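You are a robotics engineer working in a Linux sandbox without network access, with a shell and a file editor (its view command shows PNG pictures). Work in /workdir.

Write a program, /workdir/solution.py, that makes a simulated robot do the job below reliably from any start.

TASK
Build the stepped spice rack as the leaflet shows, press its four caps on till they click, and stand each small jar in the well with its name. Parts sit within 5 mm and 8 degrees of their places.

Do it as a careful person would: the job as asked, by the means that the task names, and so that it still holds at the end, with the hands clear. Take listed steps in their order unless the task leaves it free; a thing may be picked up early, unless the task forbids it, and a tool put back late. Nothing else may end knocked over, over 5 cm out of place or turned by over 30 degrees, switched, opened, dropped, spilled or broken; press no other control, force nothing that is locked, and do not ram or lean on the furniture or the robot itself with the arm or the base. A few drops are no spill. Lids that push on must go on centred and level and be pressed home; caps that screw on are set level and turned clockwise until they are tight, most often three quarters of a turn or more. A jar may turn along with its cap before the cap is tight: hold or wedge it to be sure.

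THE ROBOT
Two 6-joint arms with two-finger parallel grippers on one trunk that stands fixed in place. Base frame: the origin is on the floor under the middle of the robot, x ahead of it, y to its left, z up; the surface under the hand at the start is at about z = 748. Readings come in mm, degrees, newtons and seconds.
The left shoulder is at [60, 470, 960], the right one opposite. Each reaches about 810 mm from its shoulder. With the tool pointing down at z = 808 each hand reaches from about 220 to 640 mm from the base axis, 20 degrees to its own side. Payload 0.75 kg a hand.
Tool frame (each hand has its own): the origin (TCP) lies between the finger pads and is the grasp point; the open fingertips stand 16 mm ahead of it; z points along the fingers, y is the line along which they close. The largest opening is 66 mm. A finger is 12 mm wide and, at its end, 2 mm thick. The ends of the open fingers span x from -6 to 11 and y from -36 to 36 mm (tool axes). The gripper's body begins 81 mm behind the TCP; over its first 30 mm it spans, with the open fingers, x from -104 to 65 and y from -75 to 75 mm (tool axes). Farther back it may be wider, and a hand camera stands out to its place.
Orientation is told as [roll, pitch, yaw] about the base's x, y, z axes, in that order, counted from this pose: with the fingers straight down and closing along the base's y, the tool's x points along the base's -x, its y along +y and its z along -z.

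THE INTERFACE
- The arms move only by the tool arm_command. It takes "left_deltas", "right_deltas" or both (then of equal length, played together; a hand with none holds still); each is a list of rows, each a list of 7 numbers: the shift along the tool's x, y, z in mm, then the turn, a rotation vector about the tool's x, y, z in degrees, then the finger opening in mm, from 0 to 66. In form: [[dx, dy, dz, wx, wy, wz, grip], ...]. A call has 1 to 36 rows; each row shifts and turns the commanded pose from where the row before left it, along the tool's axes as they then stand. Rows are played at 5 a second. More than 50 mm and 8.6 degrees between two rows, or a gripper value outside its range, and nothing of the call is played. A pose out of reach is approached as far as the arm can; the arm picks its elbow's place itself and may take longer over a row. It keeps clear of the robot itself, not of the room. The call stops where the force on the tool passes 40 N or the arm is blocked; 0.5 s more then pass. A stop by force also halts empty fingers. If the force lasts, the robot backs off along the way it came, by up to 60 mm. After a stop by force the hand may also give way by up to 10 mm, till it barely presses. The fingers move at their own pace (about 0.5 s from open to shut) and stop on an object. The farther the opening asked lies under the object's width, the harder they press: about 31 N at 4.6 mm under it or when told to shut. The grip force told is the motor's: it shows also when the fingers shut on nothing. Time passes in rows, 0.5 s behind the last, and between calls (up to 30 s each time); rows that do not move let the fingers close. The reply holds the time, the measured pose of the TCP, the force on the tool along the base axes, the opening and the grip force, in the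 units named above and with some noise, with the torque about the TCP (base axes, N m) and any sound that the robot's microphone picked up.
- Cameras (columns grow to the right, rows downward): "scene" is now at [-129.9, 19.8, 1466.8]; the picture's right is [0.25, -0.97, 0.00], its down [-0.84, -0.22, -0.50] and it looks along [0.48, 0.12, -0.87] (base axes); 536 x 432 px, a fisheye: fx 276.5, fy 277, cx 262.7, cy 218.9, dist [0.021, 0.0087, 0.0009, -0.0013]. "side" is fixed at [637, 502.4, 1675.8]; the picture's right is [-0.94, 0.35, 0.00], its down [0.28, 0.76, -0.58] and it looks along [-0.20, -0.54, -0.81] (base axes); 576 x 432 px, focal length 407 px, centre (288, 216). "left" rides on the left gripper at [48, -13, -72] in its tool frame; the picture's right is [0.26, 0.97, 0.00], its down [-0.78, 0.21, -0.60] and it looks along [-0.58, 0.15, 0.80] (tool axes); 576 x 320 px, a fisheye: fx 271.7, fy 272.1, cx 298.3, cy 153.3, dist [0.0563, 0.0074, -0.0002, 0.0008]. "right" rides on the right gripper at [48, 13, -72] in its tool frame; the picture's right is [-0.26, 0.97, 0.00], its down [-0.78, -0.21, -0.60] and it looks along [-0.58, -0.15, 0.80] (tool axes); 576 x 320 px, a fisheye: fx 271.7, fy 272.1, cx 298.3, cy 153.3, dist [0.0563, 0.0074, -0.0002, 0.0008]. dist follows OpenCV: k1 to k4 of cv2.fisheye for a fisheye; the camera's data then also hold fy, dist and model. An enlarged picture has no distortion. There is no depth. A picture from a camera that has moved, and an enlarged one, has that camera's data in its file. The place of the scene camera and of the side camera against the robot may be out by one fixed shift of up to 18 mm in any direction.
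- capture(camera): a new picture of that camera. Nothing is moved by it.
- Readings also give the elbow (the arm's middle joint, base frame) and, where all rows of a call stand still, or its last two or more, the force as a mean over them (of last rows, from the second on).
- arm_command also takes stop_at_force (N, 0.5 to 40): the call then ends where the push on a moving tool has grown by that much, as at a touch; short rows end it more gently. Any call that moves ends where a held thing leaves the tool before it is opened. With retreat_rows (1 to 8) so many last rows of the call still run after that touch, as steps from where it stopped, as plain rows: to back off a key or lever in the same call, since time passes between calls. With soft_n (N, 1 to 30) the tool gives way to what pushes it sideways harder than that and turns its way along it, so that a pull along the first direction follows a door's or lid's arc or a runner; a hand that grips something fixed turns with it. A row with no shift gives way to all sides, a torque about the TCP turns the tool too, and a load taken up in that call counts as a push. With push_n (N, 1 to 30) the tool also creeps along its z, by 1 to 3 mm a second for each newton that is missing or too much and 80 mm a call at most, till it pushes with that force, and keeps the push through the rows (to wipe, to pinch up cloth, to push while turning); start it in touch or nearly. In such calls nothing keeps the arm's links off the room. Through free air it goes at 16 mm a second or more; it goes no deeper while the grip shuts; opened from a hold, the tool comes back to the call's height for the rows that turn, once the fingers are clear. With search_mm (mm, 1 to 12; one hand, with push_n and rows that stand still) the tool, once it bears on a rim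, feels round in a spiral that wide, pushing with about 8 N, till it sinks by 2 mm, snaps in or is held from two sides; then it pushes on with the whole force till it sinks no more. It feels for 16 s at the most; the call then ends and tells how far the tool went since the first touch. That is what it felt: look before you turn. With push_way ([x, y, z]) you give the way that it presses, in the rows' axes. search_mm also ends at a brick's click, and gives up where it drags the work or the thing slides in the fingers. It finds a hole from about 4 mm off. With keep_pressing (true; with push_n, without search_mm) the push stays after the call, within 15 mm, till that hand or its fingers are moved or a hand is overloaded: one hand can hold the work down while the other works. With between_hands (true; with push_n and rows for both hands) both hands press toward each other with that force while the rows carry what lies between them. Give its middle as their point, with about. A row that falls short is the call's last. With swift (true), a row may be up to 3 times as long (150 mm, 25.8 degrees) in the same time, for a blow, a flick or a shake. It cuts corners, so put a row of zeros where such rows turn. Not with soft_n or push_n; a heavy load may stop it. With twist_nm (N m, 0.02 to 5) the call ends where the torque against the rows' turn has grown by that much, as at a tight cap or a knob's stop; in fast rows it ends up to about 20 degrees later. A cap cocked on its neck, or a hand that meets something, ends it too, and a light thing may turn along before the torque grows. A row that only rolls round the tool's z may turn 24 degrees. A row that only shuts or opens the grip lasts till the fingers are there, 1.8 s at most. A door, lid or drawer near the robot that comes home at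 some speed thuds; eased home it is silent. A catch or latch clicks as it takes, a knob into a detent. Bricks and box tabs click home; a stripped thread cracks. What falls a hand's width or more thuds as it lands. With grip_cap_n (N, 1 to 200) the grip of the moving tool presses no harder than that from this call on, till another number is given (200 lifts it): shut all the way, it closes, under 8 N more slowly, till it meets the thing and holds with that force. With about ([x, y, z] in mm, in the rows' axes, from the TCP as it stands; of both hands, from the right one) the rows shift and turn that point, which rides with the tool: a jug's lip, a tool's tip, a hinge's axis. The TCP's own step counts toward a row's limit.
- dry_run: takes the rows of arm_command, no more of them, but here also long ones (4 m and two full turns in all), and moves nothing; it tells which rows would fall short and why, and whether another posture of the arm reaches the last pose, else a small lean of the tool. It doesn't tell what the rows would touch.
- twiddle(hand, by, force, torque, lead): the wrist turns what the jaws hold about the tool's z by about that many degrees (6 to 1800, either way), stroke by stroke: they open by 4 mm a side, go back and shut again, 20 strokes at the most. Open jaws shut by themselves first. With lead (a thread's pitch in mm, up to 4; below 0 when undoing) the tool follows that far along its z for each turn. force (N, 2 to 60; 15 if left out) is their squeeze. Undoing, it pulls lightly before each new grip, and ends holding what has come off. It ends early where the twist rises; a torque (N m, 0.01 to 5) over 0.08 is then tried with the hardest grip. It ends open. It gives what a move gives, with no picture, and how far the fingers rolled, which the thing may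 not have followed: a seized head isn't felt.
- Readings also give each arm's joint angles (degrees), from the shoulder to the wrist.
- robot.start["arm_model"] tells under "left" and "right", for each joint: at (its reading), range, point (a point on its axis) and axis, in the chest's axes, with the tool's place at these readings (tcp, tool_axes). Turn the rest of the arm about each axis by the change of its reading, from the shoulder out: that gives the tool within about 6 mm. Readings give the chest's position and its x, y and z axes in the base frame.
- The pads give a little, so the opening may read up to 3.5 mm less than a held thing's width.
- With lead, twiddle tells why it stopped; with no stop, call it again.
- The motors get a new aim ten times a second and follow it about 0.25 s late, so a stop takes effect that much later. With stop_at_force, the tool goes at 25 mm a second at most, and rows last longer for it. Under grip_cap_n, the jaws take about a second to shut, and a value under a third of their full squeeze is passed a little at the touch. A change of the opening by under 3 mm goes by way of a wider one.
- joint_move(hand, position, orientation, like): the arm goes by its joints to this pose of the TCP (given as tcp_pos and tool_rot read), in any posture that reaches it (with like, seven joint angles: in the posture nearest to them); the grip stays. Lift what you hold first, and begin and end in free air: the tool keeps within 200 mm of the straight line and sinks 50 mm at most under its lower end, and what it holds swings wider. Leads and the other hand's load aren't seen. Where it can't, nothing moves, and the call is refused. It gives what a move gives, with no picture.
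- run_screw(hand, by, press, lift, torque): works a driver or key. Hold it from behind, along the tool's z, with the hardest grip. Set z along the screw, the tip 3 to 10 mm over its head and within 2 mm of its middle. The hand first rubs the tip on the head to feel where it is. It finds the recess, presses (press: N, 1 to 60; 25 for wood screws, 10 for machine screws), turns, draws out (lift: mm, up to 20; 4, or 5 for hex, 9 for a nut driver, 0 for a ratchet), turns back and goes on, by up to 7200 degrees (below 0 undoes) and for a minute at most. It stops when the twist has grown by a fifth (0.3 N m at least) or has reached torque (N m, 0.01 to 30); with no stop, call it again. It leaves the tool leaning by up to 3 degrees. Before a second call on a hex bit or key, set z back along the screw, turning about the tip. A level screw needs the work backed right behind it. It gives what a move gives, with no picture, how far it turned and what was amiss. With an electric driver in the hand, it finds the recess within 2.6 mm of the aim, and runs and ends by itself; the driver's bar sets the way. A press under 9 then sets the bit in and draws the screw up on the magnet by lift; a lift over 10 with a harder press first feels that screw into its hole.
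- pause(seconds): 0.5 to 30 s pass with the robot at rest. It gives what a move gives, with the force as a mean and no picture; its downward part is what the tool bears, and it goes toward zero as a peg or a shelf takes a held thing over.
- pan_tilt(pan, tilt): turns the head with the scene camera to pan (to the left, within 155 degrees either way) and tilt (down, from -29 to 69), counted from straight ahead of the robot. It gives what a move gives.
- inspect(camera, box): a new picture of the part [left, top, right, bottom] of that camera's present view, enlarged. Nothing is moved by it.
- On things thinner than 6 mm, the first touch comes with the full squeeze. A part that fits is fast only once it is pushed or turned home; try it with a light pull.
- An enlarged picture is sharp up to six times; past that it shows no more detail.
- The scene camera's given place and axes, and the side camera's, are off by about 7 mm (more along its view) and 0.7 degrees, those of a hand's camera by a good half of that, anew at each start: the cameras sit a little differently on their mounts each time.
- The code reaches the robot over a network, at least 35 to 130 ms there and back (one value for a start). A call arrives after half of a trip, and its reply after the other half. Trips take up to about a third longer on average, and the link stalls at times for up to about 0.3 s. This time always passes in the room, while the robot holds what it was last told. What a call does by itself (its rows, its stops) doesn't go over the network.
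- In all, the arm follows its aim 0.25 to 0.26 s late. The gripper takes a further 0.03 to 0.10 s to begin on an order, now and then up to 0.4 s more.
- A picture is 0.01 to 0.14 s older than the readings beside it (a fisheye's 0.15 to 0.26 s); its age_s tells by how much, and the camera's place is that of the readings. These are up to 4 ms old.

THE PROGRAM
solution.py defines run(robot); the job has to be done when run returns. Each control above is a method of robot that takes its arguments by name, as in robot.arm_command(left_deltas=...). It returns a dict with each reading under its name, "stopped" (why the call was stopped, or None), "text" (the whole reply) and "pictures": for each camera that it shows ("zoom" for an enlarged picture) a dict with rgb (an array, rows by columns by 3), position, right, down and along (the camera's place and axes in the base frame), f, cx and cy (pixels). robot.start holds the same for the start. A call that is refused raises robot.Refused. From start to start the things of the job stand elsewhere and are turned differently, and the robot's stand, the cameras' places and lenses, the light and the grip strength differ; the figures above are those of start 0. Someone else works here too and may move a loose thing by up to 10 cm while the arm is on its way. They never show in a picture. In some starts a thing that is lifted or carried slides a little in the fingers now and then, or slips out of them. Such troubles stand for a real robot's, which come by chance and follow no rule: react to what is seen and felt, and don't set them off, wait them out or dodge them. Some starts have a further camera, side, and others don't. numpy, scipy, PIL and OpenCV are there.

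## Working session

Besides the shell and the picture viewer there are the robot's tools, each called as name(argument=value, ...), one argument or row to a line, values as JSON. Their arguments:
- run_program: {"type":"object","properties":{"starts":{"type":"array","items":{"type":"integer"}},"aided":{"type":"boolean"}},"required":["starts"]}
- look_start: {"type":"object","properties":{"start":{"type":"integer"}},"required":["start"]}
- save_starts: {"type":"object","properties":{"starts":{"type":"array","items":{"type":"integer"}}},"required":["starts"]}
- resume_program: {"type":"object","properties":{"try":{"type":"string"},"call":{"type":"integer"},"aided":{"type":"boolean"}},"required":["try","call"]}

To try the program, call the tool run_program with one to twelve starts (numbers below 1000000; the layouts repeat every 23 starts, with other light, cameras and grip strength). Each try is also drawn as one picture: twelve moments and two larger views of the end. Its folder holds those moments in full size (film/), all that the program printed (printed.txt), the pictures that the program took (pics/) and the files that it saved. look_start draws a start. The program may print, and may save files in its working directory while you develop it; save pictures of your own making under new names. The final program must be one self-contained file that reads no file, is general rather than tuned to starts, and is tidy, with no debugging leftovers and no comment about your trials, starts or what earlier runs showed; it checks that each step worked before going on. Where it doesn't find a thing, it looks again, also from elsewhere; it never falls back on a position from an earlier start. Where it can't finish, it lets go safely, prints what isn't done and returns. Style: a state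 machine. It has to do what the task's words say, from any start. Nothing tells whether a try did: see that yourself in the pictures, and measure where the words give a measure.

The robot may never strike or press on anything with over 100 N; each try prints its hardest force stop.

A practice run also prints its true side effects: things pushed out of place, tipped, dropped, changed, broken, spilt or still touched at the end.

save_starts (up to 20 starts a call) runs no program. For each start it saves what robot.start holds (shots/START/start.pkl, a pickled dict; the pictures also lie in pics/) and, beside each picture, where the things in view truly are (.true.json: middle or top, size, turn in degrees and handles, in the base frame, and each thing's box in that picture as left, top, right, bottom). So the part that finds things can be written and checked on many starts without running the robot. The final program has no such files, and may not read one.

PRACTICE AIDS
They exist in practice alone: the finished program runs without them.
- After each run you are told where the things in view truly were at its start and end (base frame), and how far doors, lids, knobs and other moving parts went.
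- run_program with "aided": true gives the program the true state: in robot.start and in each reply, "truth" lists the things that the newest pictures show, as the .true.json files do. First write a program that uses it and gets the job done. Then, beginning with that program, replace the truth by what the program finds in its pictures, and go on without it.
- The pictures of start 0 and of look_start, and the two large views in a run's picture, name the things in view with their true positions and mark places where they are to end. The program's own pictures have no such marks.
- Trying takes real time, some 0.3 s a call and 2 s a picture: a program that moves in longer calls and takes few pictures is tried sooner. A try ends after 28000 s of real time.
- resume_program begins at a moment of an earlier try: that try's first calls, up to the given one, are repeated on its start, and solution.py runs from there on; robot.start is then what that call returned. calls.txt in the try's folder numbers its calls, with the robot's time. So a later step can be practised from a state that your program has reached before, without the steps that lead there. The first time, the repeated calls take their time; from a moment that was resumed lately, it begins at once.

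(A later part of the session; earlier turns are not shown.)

View /workdir/v/a1.png

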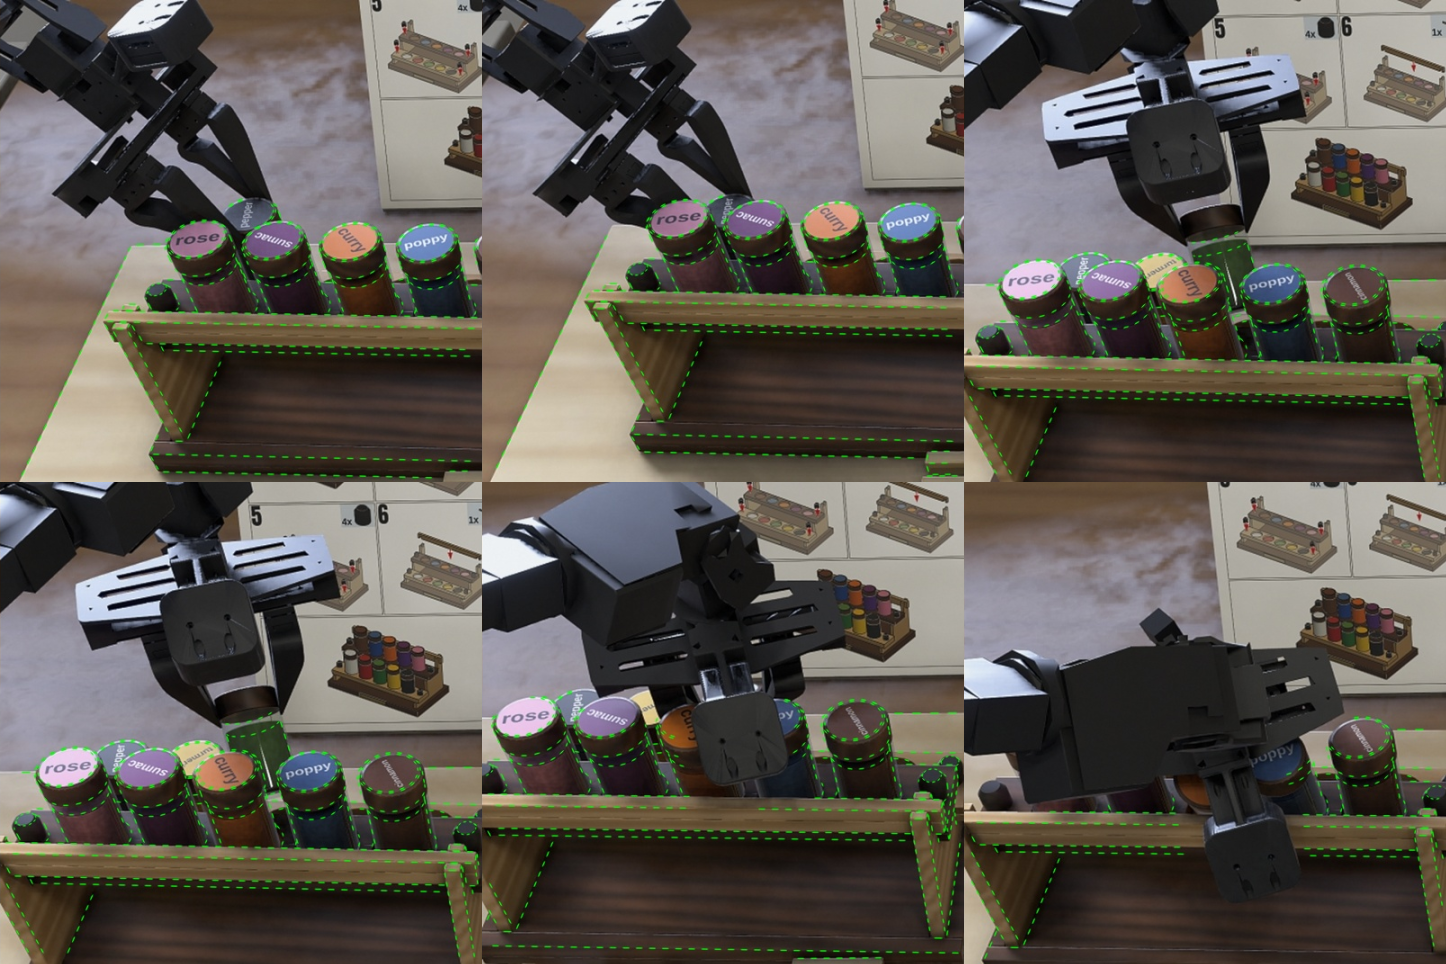

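```bash
cd /workdir; wc -l dev/parts/*.py; cat dev/parts/p90_machine.py
```

```text
   102 dev/parts/p10_geometry.py
    94 dev/parts/p20_kinematics.py
   159 dev/parts/p30_shapes.py
   166 dev/parts/p35_kit.py
   291 dev/parts/p40_fitting.py
    43 dev/parts/p45_gripper.py
   317 dev/parts/p50_arm.py
    99 dev/parts/p55_plan.py
   274 dev/parts/p57_finder.py
   281 dev/parts/p70_planning.py
   358 dev/parts/p75_world.py
   165 dev/parts/p80_seats.py
   653 dev/parts/p90_machine.py
  3002 total
# ----------------------------------------------------------------------------------------------
# The state machine
# ----------------------------------------------------------------------------------------------

class Builder:
    """Each state does one piece of the work, checks it, and returns the state that follows."""

    LOOKOUTS = ((30, 60), (-60, 130), (-90, 20), (-70, 290), (80, 300), (-60, 450), (100, 450),
                (170, 300))
    SITES = ((0, 0), (25, 0), (41, 0), (30, 10), (30, -10), (15, 18), (15, -18))
    NEAREST, BESIDE, STROKE = 10.0, 280.0, 100.0
    TAPS = (0.0, 0.8, -0.8, 1.6, -1.6, 0.4, -0.4, 2.4, -2.4)
    PRESSING = (8.0, 14.0, 20.0, 26.0)

    def __init__(self, robot):
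        self.world = World(robot)
        self.seats = leaflet_seats()
        self.sites = self.home = self.seat = self.part = self.transfer = self.socket = None
        self.tries = collections.Counter()
        self.pressed, self.origin = set(), []

    def run(self, state):
        while state:
            self.checkpoint(state)  # DEV
            try:
                state = state()
            except Exception as trouble:
                log("  BUMPED", trouble if isinstance(trouble, Bumped) else __import__("traceback").format_exc())
                print("Backing off:", trouble)
                state = self.recover

    def checkpoint(self, state):  # DEV
        pass  # DEV

    def again(self, what, limit):
        """Counts a try at something for the present seat; false once there have been too many."""
        self.tries[self.seat, what] += 1
        return self.tries[self.seat, what] <= limit

    @property
    def arm(self):
        return self.transfer.arm

    @property
    def berth(self):
        """The room that the hand leaves to loose parts; it shrinks where no route was found."""
        return BERTH * max(1.0 - self.tries[self.seat, "crowded"] / 2.0, 0.0)

    def lookouts(self, arm):
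        spots = [(x, y * arm.side, 0) for x, y in self.LOOKOUTS]
        return place(self.world.one("board").frame, spots)

    # Finding things

    def survey(self):
        """Finds the parts with the head camera, and calibrates both arms against them."""
        world = self.world
        if not self.again("survey", 3):
            return self.finish
        tiles = world.survey()
        if tiles is None or world.missing("plinth"):
            return self.survey
        views = [view for arm in world.arms for view in world.calibrate(arm, self.lookouts(arm))]
        world.review(tiles, views)
        if any(world.missing(kind) for kind in STOCK):
            world.sift(views, tiles + views)
        if not (world.find_front(tiles) or world.find_front(views)):
            return self.survey
        log("missing", {k: world.missing(k) for k in STOCK if world.missing(k)})
        return self.choose

    def search(self):
        """Finds the rack and the missing parts with the head camera, then from over the bench."""
        world = self.world
        if not self.again("search", 8):
            return self.finish
        spots = [self.part.position] if self.part and self.tries[self.seat, "search"] > 2 else []
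        witnesses = [fit.views[0] for arm in world.arms for fit in world.tour(arm, spots)]
        world.park()
        tiles = world.screened(world.head.tiles())
        world.follow_rack(tiles)
        world.discover(tiles, witnesses)
        for arm in world.arms:
            for spot in self.lookouts(arm):
                if not self.seat or self.candidates():
                    return self.choose
                views = [fit.views[0] for fit in world.tour(arm, [spot])]
                world.sift(views, views + tiles)
        return self.choose

    def candidates(self):
        """The loose parts for the present seat; one that is already at the seat goes first."""
        parts = [part for part in self.world.loose() if part.name == self.seat.name]
        return [part for part in parts if length(part.position - self.goal[:3, 3]) < 30.0] or parts

    @property
    def goal(self):
        return self.world.one("plinth").frame @ self.seat.frame

    # Setting the plinth within reach

    def site_options(self):
        """Ways to slide the rack, with their price: nearer, and once shelved, over to one arm."""
        plinth, board = self.world.one("plinth").frame, self.world.one("board").frame
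        for pull, turn in self.SITES:
            site = shifted(plinth @ flat_pose(0, 0, 0, turn), (-pull, 0.0, 0.0))
            yield {"shelf": site}, 6.0 * (pull > 0) + pull / 20.0 + abs(turn) / 4.0
        local = inverse(board) @ plinth
        site = board @ flat_pose(self.NEAREST, local[1, 3], 0, 180 * round(yaw_of(local) / 180))
        aside = math.copysign(self.BESIDE, site[1, 3]) - site[1, 3]
        yield {"shelf": site, "cap": shifted(site, aside * board[:3, 1])}, 45.0

    def best_sites(self):
        """Where the rack is to stand from which kind of part on, for its seats to be in reach."""
        world, best = self.world, (np.inf, {})
        board, footing = Terrain([world.one("board")]), body_points(SHAPES["plinth"])
        fixed = world.obstacles(*world.rack(), *world.loose())
        for sites, cost in self.site_options():
            if cost and board.gap(np.array([*sites.values()]), footing, 4.0).min() < -5.0:
                continue
            site = sites["shelf"]
            for count, seat in enumerate(self.seats, 1):
                site = sites.get(seat.kind, site)
                if seat.part is None and cost < best[0]:
                    *built, part = (Part(one.kind, site @ one.frame) for one in self.seats[:count])
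                    planner = Planner(world.arms, part, [*fixed, Part("plinth", site), *built])
                    transfer = planner.easiest([part.frame])
                    cost += transfer.cost if transfer else 60.0
            log("site", twist_between(world.one("plinth").frame, site)[[0, 1, 5]].round(), round(cost))
            best = min(best, (cost, sites), key=lambda option: option[0])
        return best[1]

    def clear_track(self, stages):
        """The state that takes a loose part out of the plinth's way, if one lies there."""
        ground = Terrain([Part("plinth", stage) for stage in stages], floor=0.0)
        room = [surroundings(SHAPES["plinth"], stage, 40.0) for stage in stages]
        for part in self.world.loose():
            if ground.level(place(part.frame, body_points(part.shape)), 10.0).any():
                return self.move_aside(part, room)
        return None

    def handles(self):
        """By which of its parts which arm slides the rack: by both sides, or by the top shelf."""
        world = self.world
        if self.seat.kind == "shelf":
            return zip(sorted(world.rack()[1:], key=lambda side: -side.position[1]), world.arms)
        shelves = [seat.part for seat in self.seats if seat.kind == "shelf"]
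        return [(shelves[-1], max(world.arms, key=lambda arm: arm.side * self.sites["cap"][1, 3]))]

    def draw(self):
        """Slides the rack to the site where it is to take the next parts."""
        world, plinth, kind = self.world, self.world.one("plinth"), self.seat.kind
        way = twist_between(plinth.frame, self.sites[kind])
        near_enough = length(way * (1, 1, 0, 0, 0, 2)) < (5.0 if kind == "shelf" else 9.0)
        if near_enough or not self.again("draw", 12):
            del self.sites[kind]
            return self.choose
        stages = [nudged(plinth.frame, share * way) for share in (0.5, 1.0)]
        if clearing := self.clear_track(stages):
            return clearing
        passed = [Part(part.kind, plinth.frame @ inverse(stage) @ part.frame)
                  for part in world.loose() for stage in stages]
        holds = {}
        for part, arm in self.handles():
            planner = Planner([arm], part, world.obstacles(part) + passed, berth=BERTH)
            holds[part] = planner.easiest([part.frame])
        if not all(holds.values()):
            del self.sites[kind]
            return self.choose
        log("DRAW", way, [(hold.cost, hold.grasp.tool[:3, 3].round()) for hold in holds.values()])
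< truncated lines 229-407 >
...np.eye(4), offset * (1, 0, 1, 0, 1, 0))
        arm.column(arm.tool, 0.0, 30.0)
        return self.carry

    def lose(self):
        """The part is not where it was thought to be."""
        self.world.parts.remove(self.part)
        return self.search

    def holding(self):
        return self.arm.width > self.transfer.grasp.width - 6.0

    def weigh_up(self, doubts=(), rivals=(), head=False):
        """Measures how the part sits in the fingers; false if that cannot be seen."""
        arm, part = self.arm, self.part
        part.frame = arm.load
        tips, across = place(arm.tool, FINGERTIP), arm.tool[:3, 1]
        axes = about_z(yaw_of(across[:, None]) - 90.0)
        shift = (0.7, 1.5, 1.5) if part.round else (1.7, 1.2, 1.7)
        doubt = part.doubt(shift, (1.0, 2.5, 1.0), pose(tips, axes))
        slid = [shifted(part.frame, -depth * UP) for depth in (5.0, 10.0, 15.0, 21.0)
                if part.kind != "cap"]
        axis = across * math.copysign(1.0, np.cross(part.middle - tips, -UP) @ across)
        swung = [nudged(part.frame, np.r_[0, 0, 0, angle * axis], tips)
                 for angle in (-9.0, -4.5, 4.5, 9.0, 14.0, 19.0, 25.0)]
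        fit = self.world.look(arm, [doubt, *doubts], part if head or not part.round else None,
                              [*rivals, *slid, *swung, *part.lookalikes()])
        return bool(fit) and not any(group in fit.doubted for group in ([part], self.world.rack()))

    def carry(self):
        """Takes the part to over its seat, or puts it down where it can be taken anew."""
        world, arm, part, end = self.world, self.arm, self.part, self.transfer.end
        if self.transfer.final:
            self.socket = Socket(self.seat, world.rack(), inverse(self.goal) @ end)
            world.transit(arm, arm.lifted(self.socket.approach(12.0) @ arm.grasp, 13.0))
            return self.insert
        world.transit(arm, arm.lifted(end @ arm.grasp, 25.0))
        if not self.weigh_up() and not self.holding():
            return self.recover
        arm.column(end @ arm.grasp, 25.0, -1.0)
        self.let_go(shifted(end, (arm.load - end)[:3, 3] * (1, 1, 0)))
        fit = world.look(arm, [part.resting_doubt()])
        return self.choose if fit and not fit.doubted else self.lose

    def let_go(self, frame):
        arm, part = self.arm, self.part
        tool, part.frame = arm.tool, frame
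        arm.grip(Terrain(self.world.obstacles(part)).opening(tool, self.transfer.grasp.width))
        arm.held = None
        arm.column(tool, 0.0, 35.0)

    # Mounting it

    def insert(self):
        """Lines the part up over its seat by sight, works it in, and sees whether it went in."""
        arm, part, socket, joint = self.arm, self.part, self.socket, self.socket.joint
        self.tries.update([(self.seat, "insert"), (self.seat, self.transfer.grasp)])
        attempt = self.tries[self.seat, "insert"]
        head = attempt > 1 and part.kind != "cap"
        if not self.again(self.transfer, 6):
            return self.recover
        if not self.weigh_up(socket.doubts(), head=head):
            if not self.holding() or not self.again((self.transfer, "unseen"), 2):
                return self.recover
            arm.go(shifted(arm.tool, 6.0 * UP))
            return self.insert
        sunk = joint.entry - socket.miss(arm.load)[:, 2].min()
        if sunk > 0.0:
            arm.column(arm.tool, 0.0, sunk + 10.0)
        if part.kind == "rail":
            return self.tap
        ways = [socket.way_in(first, attempt) for first in range(socket.count)]
        first = int(np.argmin([arm.effort(way[0] @ arm.grasp, place(socket.plinth.frame, foot))
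                               for way, foot in zip(ways, self.seat.feet)]))
        hover, *way = ways[first]
        if part.kind == "shelf" and socket.miss(arm.load)[:, 2].max() > joint.entry + 15.0:
            arm.go(socket.approach(11.0) @ arm.grasp)
        for _ in range(3):
            arm.go(hover @ arm.grasp)
            error = socket.miss(arm.load) - socket.miss(hover)
            log("  hover miss", first, error.round(1).tolist())
            if np.abs(error[first, :2]).max() < 0.9:
                break
        arm.slide([frame @ arm.grasp for frame in way])
        felt = arm.load
        log("  felt", socket.miss(felt).round(1).tolist())
        seen = self.weigh_up(socket.doubts(), socket.rivals(joint.tried), head)
        log("  IN?", seen, socket.miss(arm.load).round(1).tolist())
        signs = [arm.load] * seen + [felt] * part.round
        if not (self.holding() and signs
                and all(socket.holds(frame, joint.stuck - 2.8) for frame in signs)):
            arm.slide([frame @ arm.grasp for frame in socket.way_out(arm.load)])
            slip = twist_between(self.transfer.grasp.tool, arm.grasp)
            askew = part.kind == "cap" and not (seen and length(slip[3:]) < 7.0)
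            return self.recover if askew else self.insert
        if joint.tried:
            heights = np.linspace(joint.tried, -1.5, round(joint.tried / 3) + 2)[1:]
            arm.slide([socket.over(height) @ arm.grasp for height in heights])
            log("  sunk", socket.miss(arm.load).round(1).tolist())
        self.let_go(socket.over(0.0))
        return self.check

    def felt_height(self):
        """How far over their place the fingertips have stopped."""
        home = self.socket.over(0.0) @ self.arm.grasp
        return (place(self.arm.tool, FINGERTIP) - place(home, FINGERTIP))[2]

    def tap(self):
        """Taps the rail on the ears of the posts, ever a little aside, till its notches take them.

        Sliding it along would not do, as the posts sway with it.
        """
        arm, socket = self.arm, self.socket
        for aside in self.TAPS:
            spot = EAR * BACK + aside * LEFT
            over, *down = (socket.frame(spot + height * UP) @ arm.grasp
                           for height in (24.5, 22.0, 19.5, 18.5, 18.0))
            arm.go(over)
            arm.slide(down, np.outer((0.0, 0.0, 3.5, 7.0), -UP))
            log("  tap", aside, "%.1f" % self.felt_height(), socket.miss(arm.load).round(1).tolist())
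            if self.felt_height() < 15.0:
                return functools.partial(self.sink, aside)
            arm.slide([down[0], over])
        return self.insert

    def sink(self, aside):
        """Draws the rail across the ears till the near end drops in; shuffles the far end in."""
        arm, socket = self.arm, self.socket
        for start, end in ((EAR, -4.5), (0.0, 5.5), (0.0, -6.0)):
            path = Path(start * BACK + aside * LEFT + 9.0 * UP).move((end - start) * BACK, 11)
            path.move(-end * BACK, 4).move(-6.0 * UP, 3)
            arm.slide([socket.frame(offsets) @ arm.grasp for offsets in path.offsets], -3.0 * UP)
            log("  sweep", end, "%.1f" % self.felt_height(), socket.miss(arm.load).round(1).tolist())
            if self.felt_height() < 7.5:
                break
        else:
            arm.slide([frame @ arm.grasp for frame in socket.way_out(arm.load)])
            return self.insert
        path = Path(aside * LEFT)
        for reach in (3.0,) if self.again("sink", 1) else (6.0, 3.0):
            path.sweep(reach * LEFT)
        arm.slide([socket.frame(offsets) @ arm.grasp for offsets in path.offsets], -5.0 * UP)
        arm.slide([socket.frame(aside * LEFT) @ arm.grasp] * 2)
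        tool, across = arm.tool, arm.tool[:3, 1]
        log("  home", "%.1f" % self.felt_height(), socket.miss(arm.load).round(1).tolist())
        arm.grip(self.transfer.grasp.width + 5.0)
        path = Path(np.zeros(3))
        for reach in (3.4, 4.3, 5.2):
            path.sweep(reach * across)
        arm.slide([shifted(tool, offset) for offset in path.offsets])
        self.let_go(socket.over(0.0))
        return self.check

    def check(self):
        """Sees whether the part stays in its seat; a doubtful sight is checked from elsewhere."""
        world, arm, part, socket = self.world, self.arm, self.part, self.socket
        sightings = []
        for number, view in enumerate(range(part.kind == "side", 4)):
            part.frame = socket.over(0.0)
            if view and not world.visit(arm, part.middle, view, socket.broadside):
                break
            play = part.doubt(*((2.5, 3.0) if number > 1 else (1.2, 0.9)))
            head = part if view or not part.round else None
            fit = world.look(arm, [play, *socket.doubts()], head, socket.rivals(0.0)[1:])
            if fit and [part] not in fit.doubted:
                log("  STAYS", socket.miss(part.frame).round(1).tolist())
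                if socket.holds(part.frame, socket.joint.home):
                    self.seat.part, part.seated = part, self.seat.frame @ socket.spin
                    return self.choose
                sightings.append(part.frame)
                if len(sightings) == 2:
                    break
        if not sightings:
            return self.lose
        part.frame = sightings[-1]
        return self.choose

    def capped(self):
        return [seat for seat in reversed(self.seats) if seat.kind == "cap" and seat.part]

    def clicks_owed(self):
        """How many of the caps that are on have not clicked, or were heard to come off again."""
        sounds = self.world.robot.sounds
        return len(self.capped()) - sounds["snap"] + sounds["pop"]

    def unclicked(self):
        """Seats of the caps not yet pressed; while a click is owed, of all, the least tried first."""
        if self.clicks_owed() <= 0:
            return [seat for seat in self.capped() if seat.part not in self.pressed]
        pops = self.world.robot.sounds["pop"]
        return sorted(self.capped(), key=lambda seat: self.tries[seat, "press", pops])

    def press(self):
        """Presses a cap with shut fingertips till it clicks; a cocked one needs it off its middle."""
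        world, seat, owed = self.world, self.unclicked()[0], self.clicks_owed()
        cap, socket = seat.part, Socket(seat, world.rack(), np.eye(4))
        turn = seat, "press", world.robot.sounds["pop"]
        self.tries.update(["press", turn])
        self.transfer = world.touch([place(socket.over(0.0), CAP_HEIGHT * UP)], cap)
        if not self.transfer:
            return self.choose
        log("PRESS", seat.words, self.arm.hand, "%.1f" % self.transfer.cost, owed)
        arm, tool = self.arm, self.transfer.start @ self.transfer.grasp.tool
        touch = inverse(socket.over(0.0)) @ tool
        world.transit(arm, arm.lifted(tool, 25.0), 0.0)
        fit = world.look(arm, socket.doubts())
        if not fit or world.rack() in fit.doubted:
            return self.recover
        around = [about_z(45.0 * self.tries[turn] + angle)[:, 0] for angle in (45, 225, 135, 315)]
        for aside in 2.8 * np.array([np.zeros(3), *around]):
            tool = shifted(socket.over(0.0) @ touch, aside)
            height = self.bear_down(tool, owed)
            clicked = self.clicks_owed() < owed
            if clicked or owed <= 0 or not -6.0 < height < 4.5:
                break
        arm.column(tool, 8.0, 30.0)
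        if clicked or -6.0 < height < 4.5:
            self.pressed.add(cap)
            self.tries[turn] += 2 * clicked
            return self.choose
        seat.part = cap.seated = None
        self.seat, self.part, self.socket = seat, cap, Socket(seat, world.rack(), np.eye(4))
        self.pressed.discard(cap)
        cap.frame = socket.over(height)
        return self.check if height < 0.0 else self.choose

    def bear_down(self, tool, owed):
        """Pushes down harder and harder until a click; tells how far over the pose the hand was."""
        arm = self.arm
        arm.go(shifted(tool, 8.0 * UP))
        arm.column(tool, 8.0, 0.0)
        for force in self.PRESSING:
            arm.lean(tool, -force * UP)
            height = (arm.tool - tool)[2, 3]
            log("  press", force, (arm.tool - tool)[:3, 3], arm.force)
            if self.clicks_owed() < owed or height < -6.0:
                break
        arm.relax()
        arm.column(tool, 0.0, 8.0)
        return height

    # Troubles, and the end

    def recover(self):
        """Backs off after something unforeseen; a part still held is put down to be taken anew."""
        world = self.world
        if not self.again("recover", 8):
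            return self.finish
        for arm in world.arms:
            if not arm.parked:
                arm.relax()
                if arm.held and not self.holding():
                    world.parts.remove(arm.held)
                    arm.held = None
                if not arm.held and arm.width > arm.opening + 3.0:
                    arm.grip(min(arm.width + 8.0, FULL_OPENING))
                arm.column(arm.tool, 0.0, 90.0 if arm.held else 30.0)
                arm.swing(arm.q)
        if not world.rack():
            return self.survey
        if not any(arm.held for arm in world.arms):
            return self.search
        arm, part = self.arm, self.part
        if world.follow_rack(world.screened([world.head.zoom(world.one("plinth"), 100.0)])):
            return self.carry
        planner = Planner([arm], part, world.obstacles(part),
                          [Grasp(arm.grasp, self.transfer.grasp.width, 0.0)])
        transfer = planner.put_down(self.origin)
        if not transfer:
            return self.finish
        self.transfer = transfer
        return self.carry

    def inspect(self):
        """With the hands out of the way, sees that every jar still stands in its well."""
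        world = self.world
        world.park()
        views = world.screened([world.head.zoom(world.one("plinth"), 30.0)])
        world.follow_rack(views)
        gone = world.refresh(views, [seat.part for seat in self.seats if seat.kind == "jar"])
        for seat in self.seats:
            if seat.part in gone:
                seat.part = None
        return self.choose if gone else self.finish

    def finish(self):
        """Lets go of anything still held, takes the hands away, and tells what is not done."""
        world = self.world
            if any(arm.held for arm in world.arms):
                arm, terrain = self.arm, Terrain(world.obstacles(self.part))
                drop = world.clearance(arm, terrain, arm.q[None], 0.0, arm.width)
                arm.column(shifted(arm.tool, -max(drop, 0.0) * UP), max(drop, 0.0), 0.0)
                self.let_go(arm.load)
            world.park()
        undone = [seat.words for seat in self.seats if seat.part is None]
        undone += ["click of a cap"] * self.clicks_owed()
        if self.home is not None and length(world.one("plinth").position - self.home) > 25.0:
            undone.append("pushing the rack back")
        print("Not done: " + ", ".join(undone) if undone else "The rack is built and filled.")


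def run(robot):
    builder = Builder(robot)
    builder.run(builder.survey)
```

```bash
cd /workdir; sed -n 160,345p dev/parts/p90_machine.py
```

```text
            return clearing
        passed = [Part(part.kind, plinth.frame @ inverse(stage) @ part.frame)
                  for part in world.loose() for stage in stages]
        holds = {}
        for part, arm in self.handles():
            planner = Planner([arm], part, world.obstacles(part) + passed, berth=BERTH)
            holds[part] = planner.easiest([part.frame])
        if not all(holds.values()):
            del self.sites[kind]
            return self.choose
        log("DRAW", way, [(hold.cost, hold.grasp.tool[:3, 3].round()) for hold in holds.values()])
        arms = [hold.arm for hold in holds.values()]
        world.park(*arms)
        for part, hold in holds.items():
            arm, tool = hold.arm, part.frame @ hold.grasp.tool
            opening, rise = self.clearances(part, tool, hold.grasp.width)
            world.move(arm, arm.lifted(tool, rise), opening)
            fit = world.look(arm, [rack_doubt(world.rack())])
            if not fit or fit.doubted:
                return self.recover
            arm.column(part.frame @ hold.grasp.tool, rise, 0.0)
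        self.pull(self.sites[kind], arms)
        log("  left to go", twist_between(plinth.frame, self.sites[kind]))
        return self.draw

    def pull(self, site, arms):
        """The hands shut on the rack, slide it to a site and let go."""
        plinth = self.world.one("plinth")
        way, rows = twist_between(plinth.frame, site), {}
        openings = [arm.opening for arm in arms]
        for arm in arms:
            tools = [nudged(arm.tool, step, plinth.position)
                     for step in np.linspace(0.0, way, 6 + round(length(way[:3]) / 4.0))]
            arm.grip(0.0)
            push = 3.0 * unit((tools[-1] - tools[0])[:3, 3]) - 1.5 * UP
            rows[arm] = arm.rows(arm.aims(arm.path(tools), push))
        send(rows)
        for arm, opening in zip(arms, openings):
            arm.grip(opening)
        self.leave_rack(site, arms)

    def leave_rack(self, site, arms):
        """Takes the hands from the rack that they have slid to a site, and finds it anew."""
        world = self.world
        restore({part: site @ part.seated for part in world.rack()})
        for arm in arms:
            arm.column(arm.tool, 0.0, 35.0)
        world.park()
        world.follow_rack(world.screened([world.head.zoom(world.one("plinth"), 60.0)]))

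    def put_back(self):
        """Pushes the finished rack, with open fingers against its end, back to where it stood."""
        world, plinth = self.world, self.world.one("plinth")
        across, along, _ = place(inverse(plinth.frame), self.home)
        if abs(along) < 15.0 or not self.again("put back", 5):
            return self.inspect
        ahead = np.array([np.clip(across / abs(along), -0.22, 0.22), np.sign(along), 0.0])
        stroke = min(abs(along), self.STROKE)
        spot = pose(10.0 * UP - (plinth.shape.bounds()[1][1] + 10.0) * ahead,
                    about_z(90.0 * ahead[1]))
        target = Part("side", plinth.frame @ spot)
        hold = Planner(world.arms, target, world.obstacles(), SHOVES).easiest([target.frame])
        if not hold:
            return self.inspect
        log("PUT BACK", stroke * ahead, hold.arm.hand, hold.cost)
        arm, touch = hold.arm, spot @ hold.grasp.tool
        world.transit(arm, arm.lifted(plinth.frame @ touch, 35.0), FULL_OPENING)
        fit = world.look(arm, [rack_doubt(world.rack())])
        if not fit or fit.doubted:
            return self.recover
        arm.column(plinth.frame @ touch, 35.0, 0.0)
        steps = np.linspace(0.0, stroke + 10.0, 6 + round(stroke / 4.0))
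        tools = [plinth.frame @ pose(step * ahead) @ touch for step in steps]
        arm.slide(tools, np.outer(np.minimum(steps / 3.0, 5.0), plinth.frame[:3, :3] @ ahead))
        arm.slide(tools[:-7:-1])
        self.leave_rack(plinth.frame @ pose(stroke * ahead), [arm])
        log("  left to go", plinth.position - self.home, yaw_of(plinth.frame))
        return self.choose

    # Bringing a part

    def choose(self):
        """Takes the next step of the leaflet and plans how a part gets there."""
        world = self.world
        self.seat = next((seat for seat in self.seats if seat.part is None), None)
        if self.seat and self.seat.kind == "shelf" and self.sites is None:
            self.sites = self.best_sites()
            if len(self.sites) > 1:
                self.home = world.one("plinth").position - (25.0, 0.0, 0.0)
        if self.seat and self.sites and self.seat.kind in self.sites:
            return self.draw
        if self.unclicked() and self.tries["press"] < 30:
            return self.press
        if self.seat is None:
            return self.inspect if self.home is None else self.put_back
        if not self.candidates():
            return self.search
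        routes = [(route, part) for part in self.candidates() if (route := self.route(part))]
        if not routes:
            return self.make_way
        route, self.part = min(routes, key=lambda entry: entry[0][0].cost)
        self.transfer = route[0]
        log("STEP", self.seat.words, "cost %.1f" % route[0].cost, [(t.arm.hand, *np.round(t.end[:2, 3]).tolist()) for t in route], "grasp", np.round(self.transfer.grasp.tool[:3, 3]), "tilt %.0f" % (180 - lean_of(route[-1].end @ route[-1].grasp.tool)))
        return self.fetch

    def route(self, part):
        """The transfers that take a part to the present seat, if possible in a fresh hold."""
        fresh = [grasp for grasp in GRASPS[part.kind] if self.tries[self.seat, grasp] < 3]
        arms, others = self.world.arms, self.world.obstacles(part)
        route = Planner(arms, part, others, fresh, self.berth).route(self.goal)
        if not route and fresh != GRASPS[part.kind]:
            route = Planner(arms, part, others, berth=self.berth).route(self.goal)
        return route

    def make_way(self):
        """Moves a neighbour that leaves the hand no room at a part or at its seat."""
        world, wanted = self.world, self.candidates()[0]
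        ends = [wanted.frame, self.goal]
        reserved = [surroundings(wanted.shape, end, 90.0) for end in ends]

        def gap(part):
            return min(wanted.shape.distance(place(inverse(end), [part.middle]))[0] for end in ends)

        nearest = sorted((part for part in world.loose() if part is not wanted), key=gap)[:5]
        for count, part in enumerate(nearest, 1):
            others = world.obstacles(wanted, *nearest[:count])
            if Planner(world.arms, wanted, others, berth=self.berth).route(self.goal):
                return self.move_aside(part, reserved)
        return self.give_up_on(wanted)

    def move_aside(self, part, reserved):
        planner = Planner(self.world.arms, part, self.world.obstacles(part), berth=self.berth)
        route = planner.route(None, reserved)
        if not route:
            return self.give_up_on(part)
        self.part, self.transfer = part, route[0]
        log("ASIDE", part.name, np.round(part.position), [(t.arm.hand, *np.round(t.end[:2, 3]).tolist()) for t in route])
        return self.fetch

    def give_up_on(self, part):
        """No route was found: plans with less room to spare, and after that looks again."""
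        self.part = part
        return self.choose if self.again("crowded", 2) else self.lose

    def clearances(self, part, tool, width):
        """The opening with which to come at a part, and the rise over it and its neighbours."""
        opening = Terrain(self.world.obstacles(part)).opening(tool, width)
        rises = np.arange(25.0, 120.0, 5.0)
        tools = np.array([shifted(tool, rise * UP) for rise in rises])
        gaps = Terrain([part, *self.world.loose()]).finger_gap(tools, opening, 14.0)
        return opening, rises[np.argmax(gaps > 10.0)]

    def fetch(self):
        """Goes to the part, makes sure that it is still there, and takes it."""
        world, arm, part, grasp = self.world, self.arm, self.part, self.transfer.grasp
        if not self.again("fetch", 16):
            return self.finish
        part.frame = self.transfer.start
        self.origin = [part.frame] * bool(part.position[2] < BOARD_TOP + 3.0 and not part.round)
        tool = part.frame @ grasp.tool
        opening, rise = self.clearances(part, tool, grasp.width)
        world.transit(arm, arm.lifted(tool, rise), opening)
        rivals = part.lookalikes() + other_rests(part, self.tries[self.seat, "fetch"] > 2)
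        fit = world.look(arm, [part.resting_doubt()], None if part.round else part, rivals)
        if not fit or fit.doubted:
            return self.lose
        if world.refresh(fit.views[:1], world.neighbours(part, tool[:3, 3])):
            return self.search
        change = twist_between(self.transfer.start, part.frame)
        if length(change[:3]) > 6.0 or length(change[3:]) > 15.0:
            return self.choose
        tool = part.frame @ grasp.tool
        arm.column(tool, rise, 0.0)
        fit = world.look(arm, [part.doubt((1.0, 1.0, 0.3), (0.0, 0.0, 0.7))])
        if not fit or fit.doubted:
            arm.column(tool, 0.0, rise)
            return self.lose
        tool = part.frame @ grasp.tool
        log("  before closing", twist_between(np.eye(4), inverse(tool) @ arm.tool))
        if length(twist_between(tool, arm.tool)[:3]) > 2.0:
            arm.slide([tool] * 2)
        offset = twist_between(np.eye(4), inverse(tool) @ arm.tool)
        arm.grip(0.0)
        log("  width", arm.width)
        if not -5.0 < arm.width - grasp.width < 2.5:
            arm.grip(opening)
```

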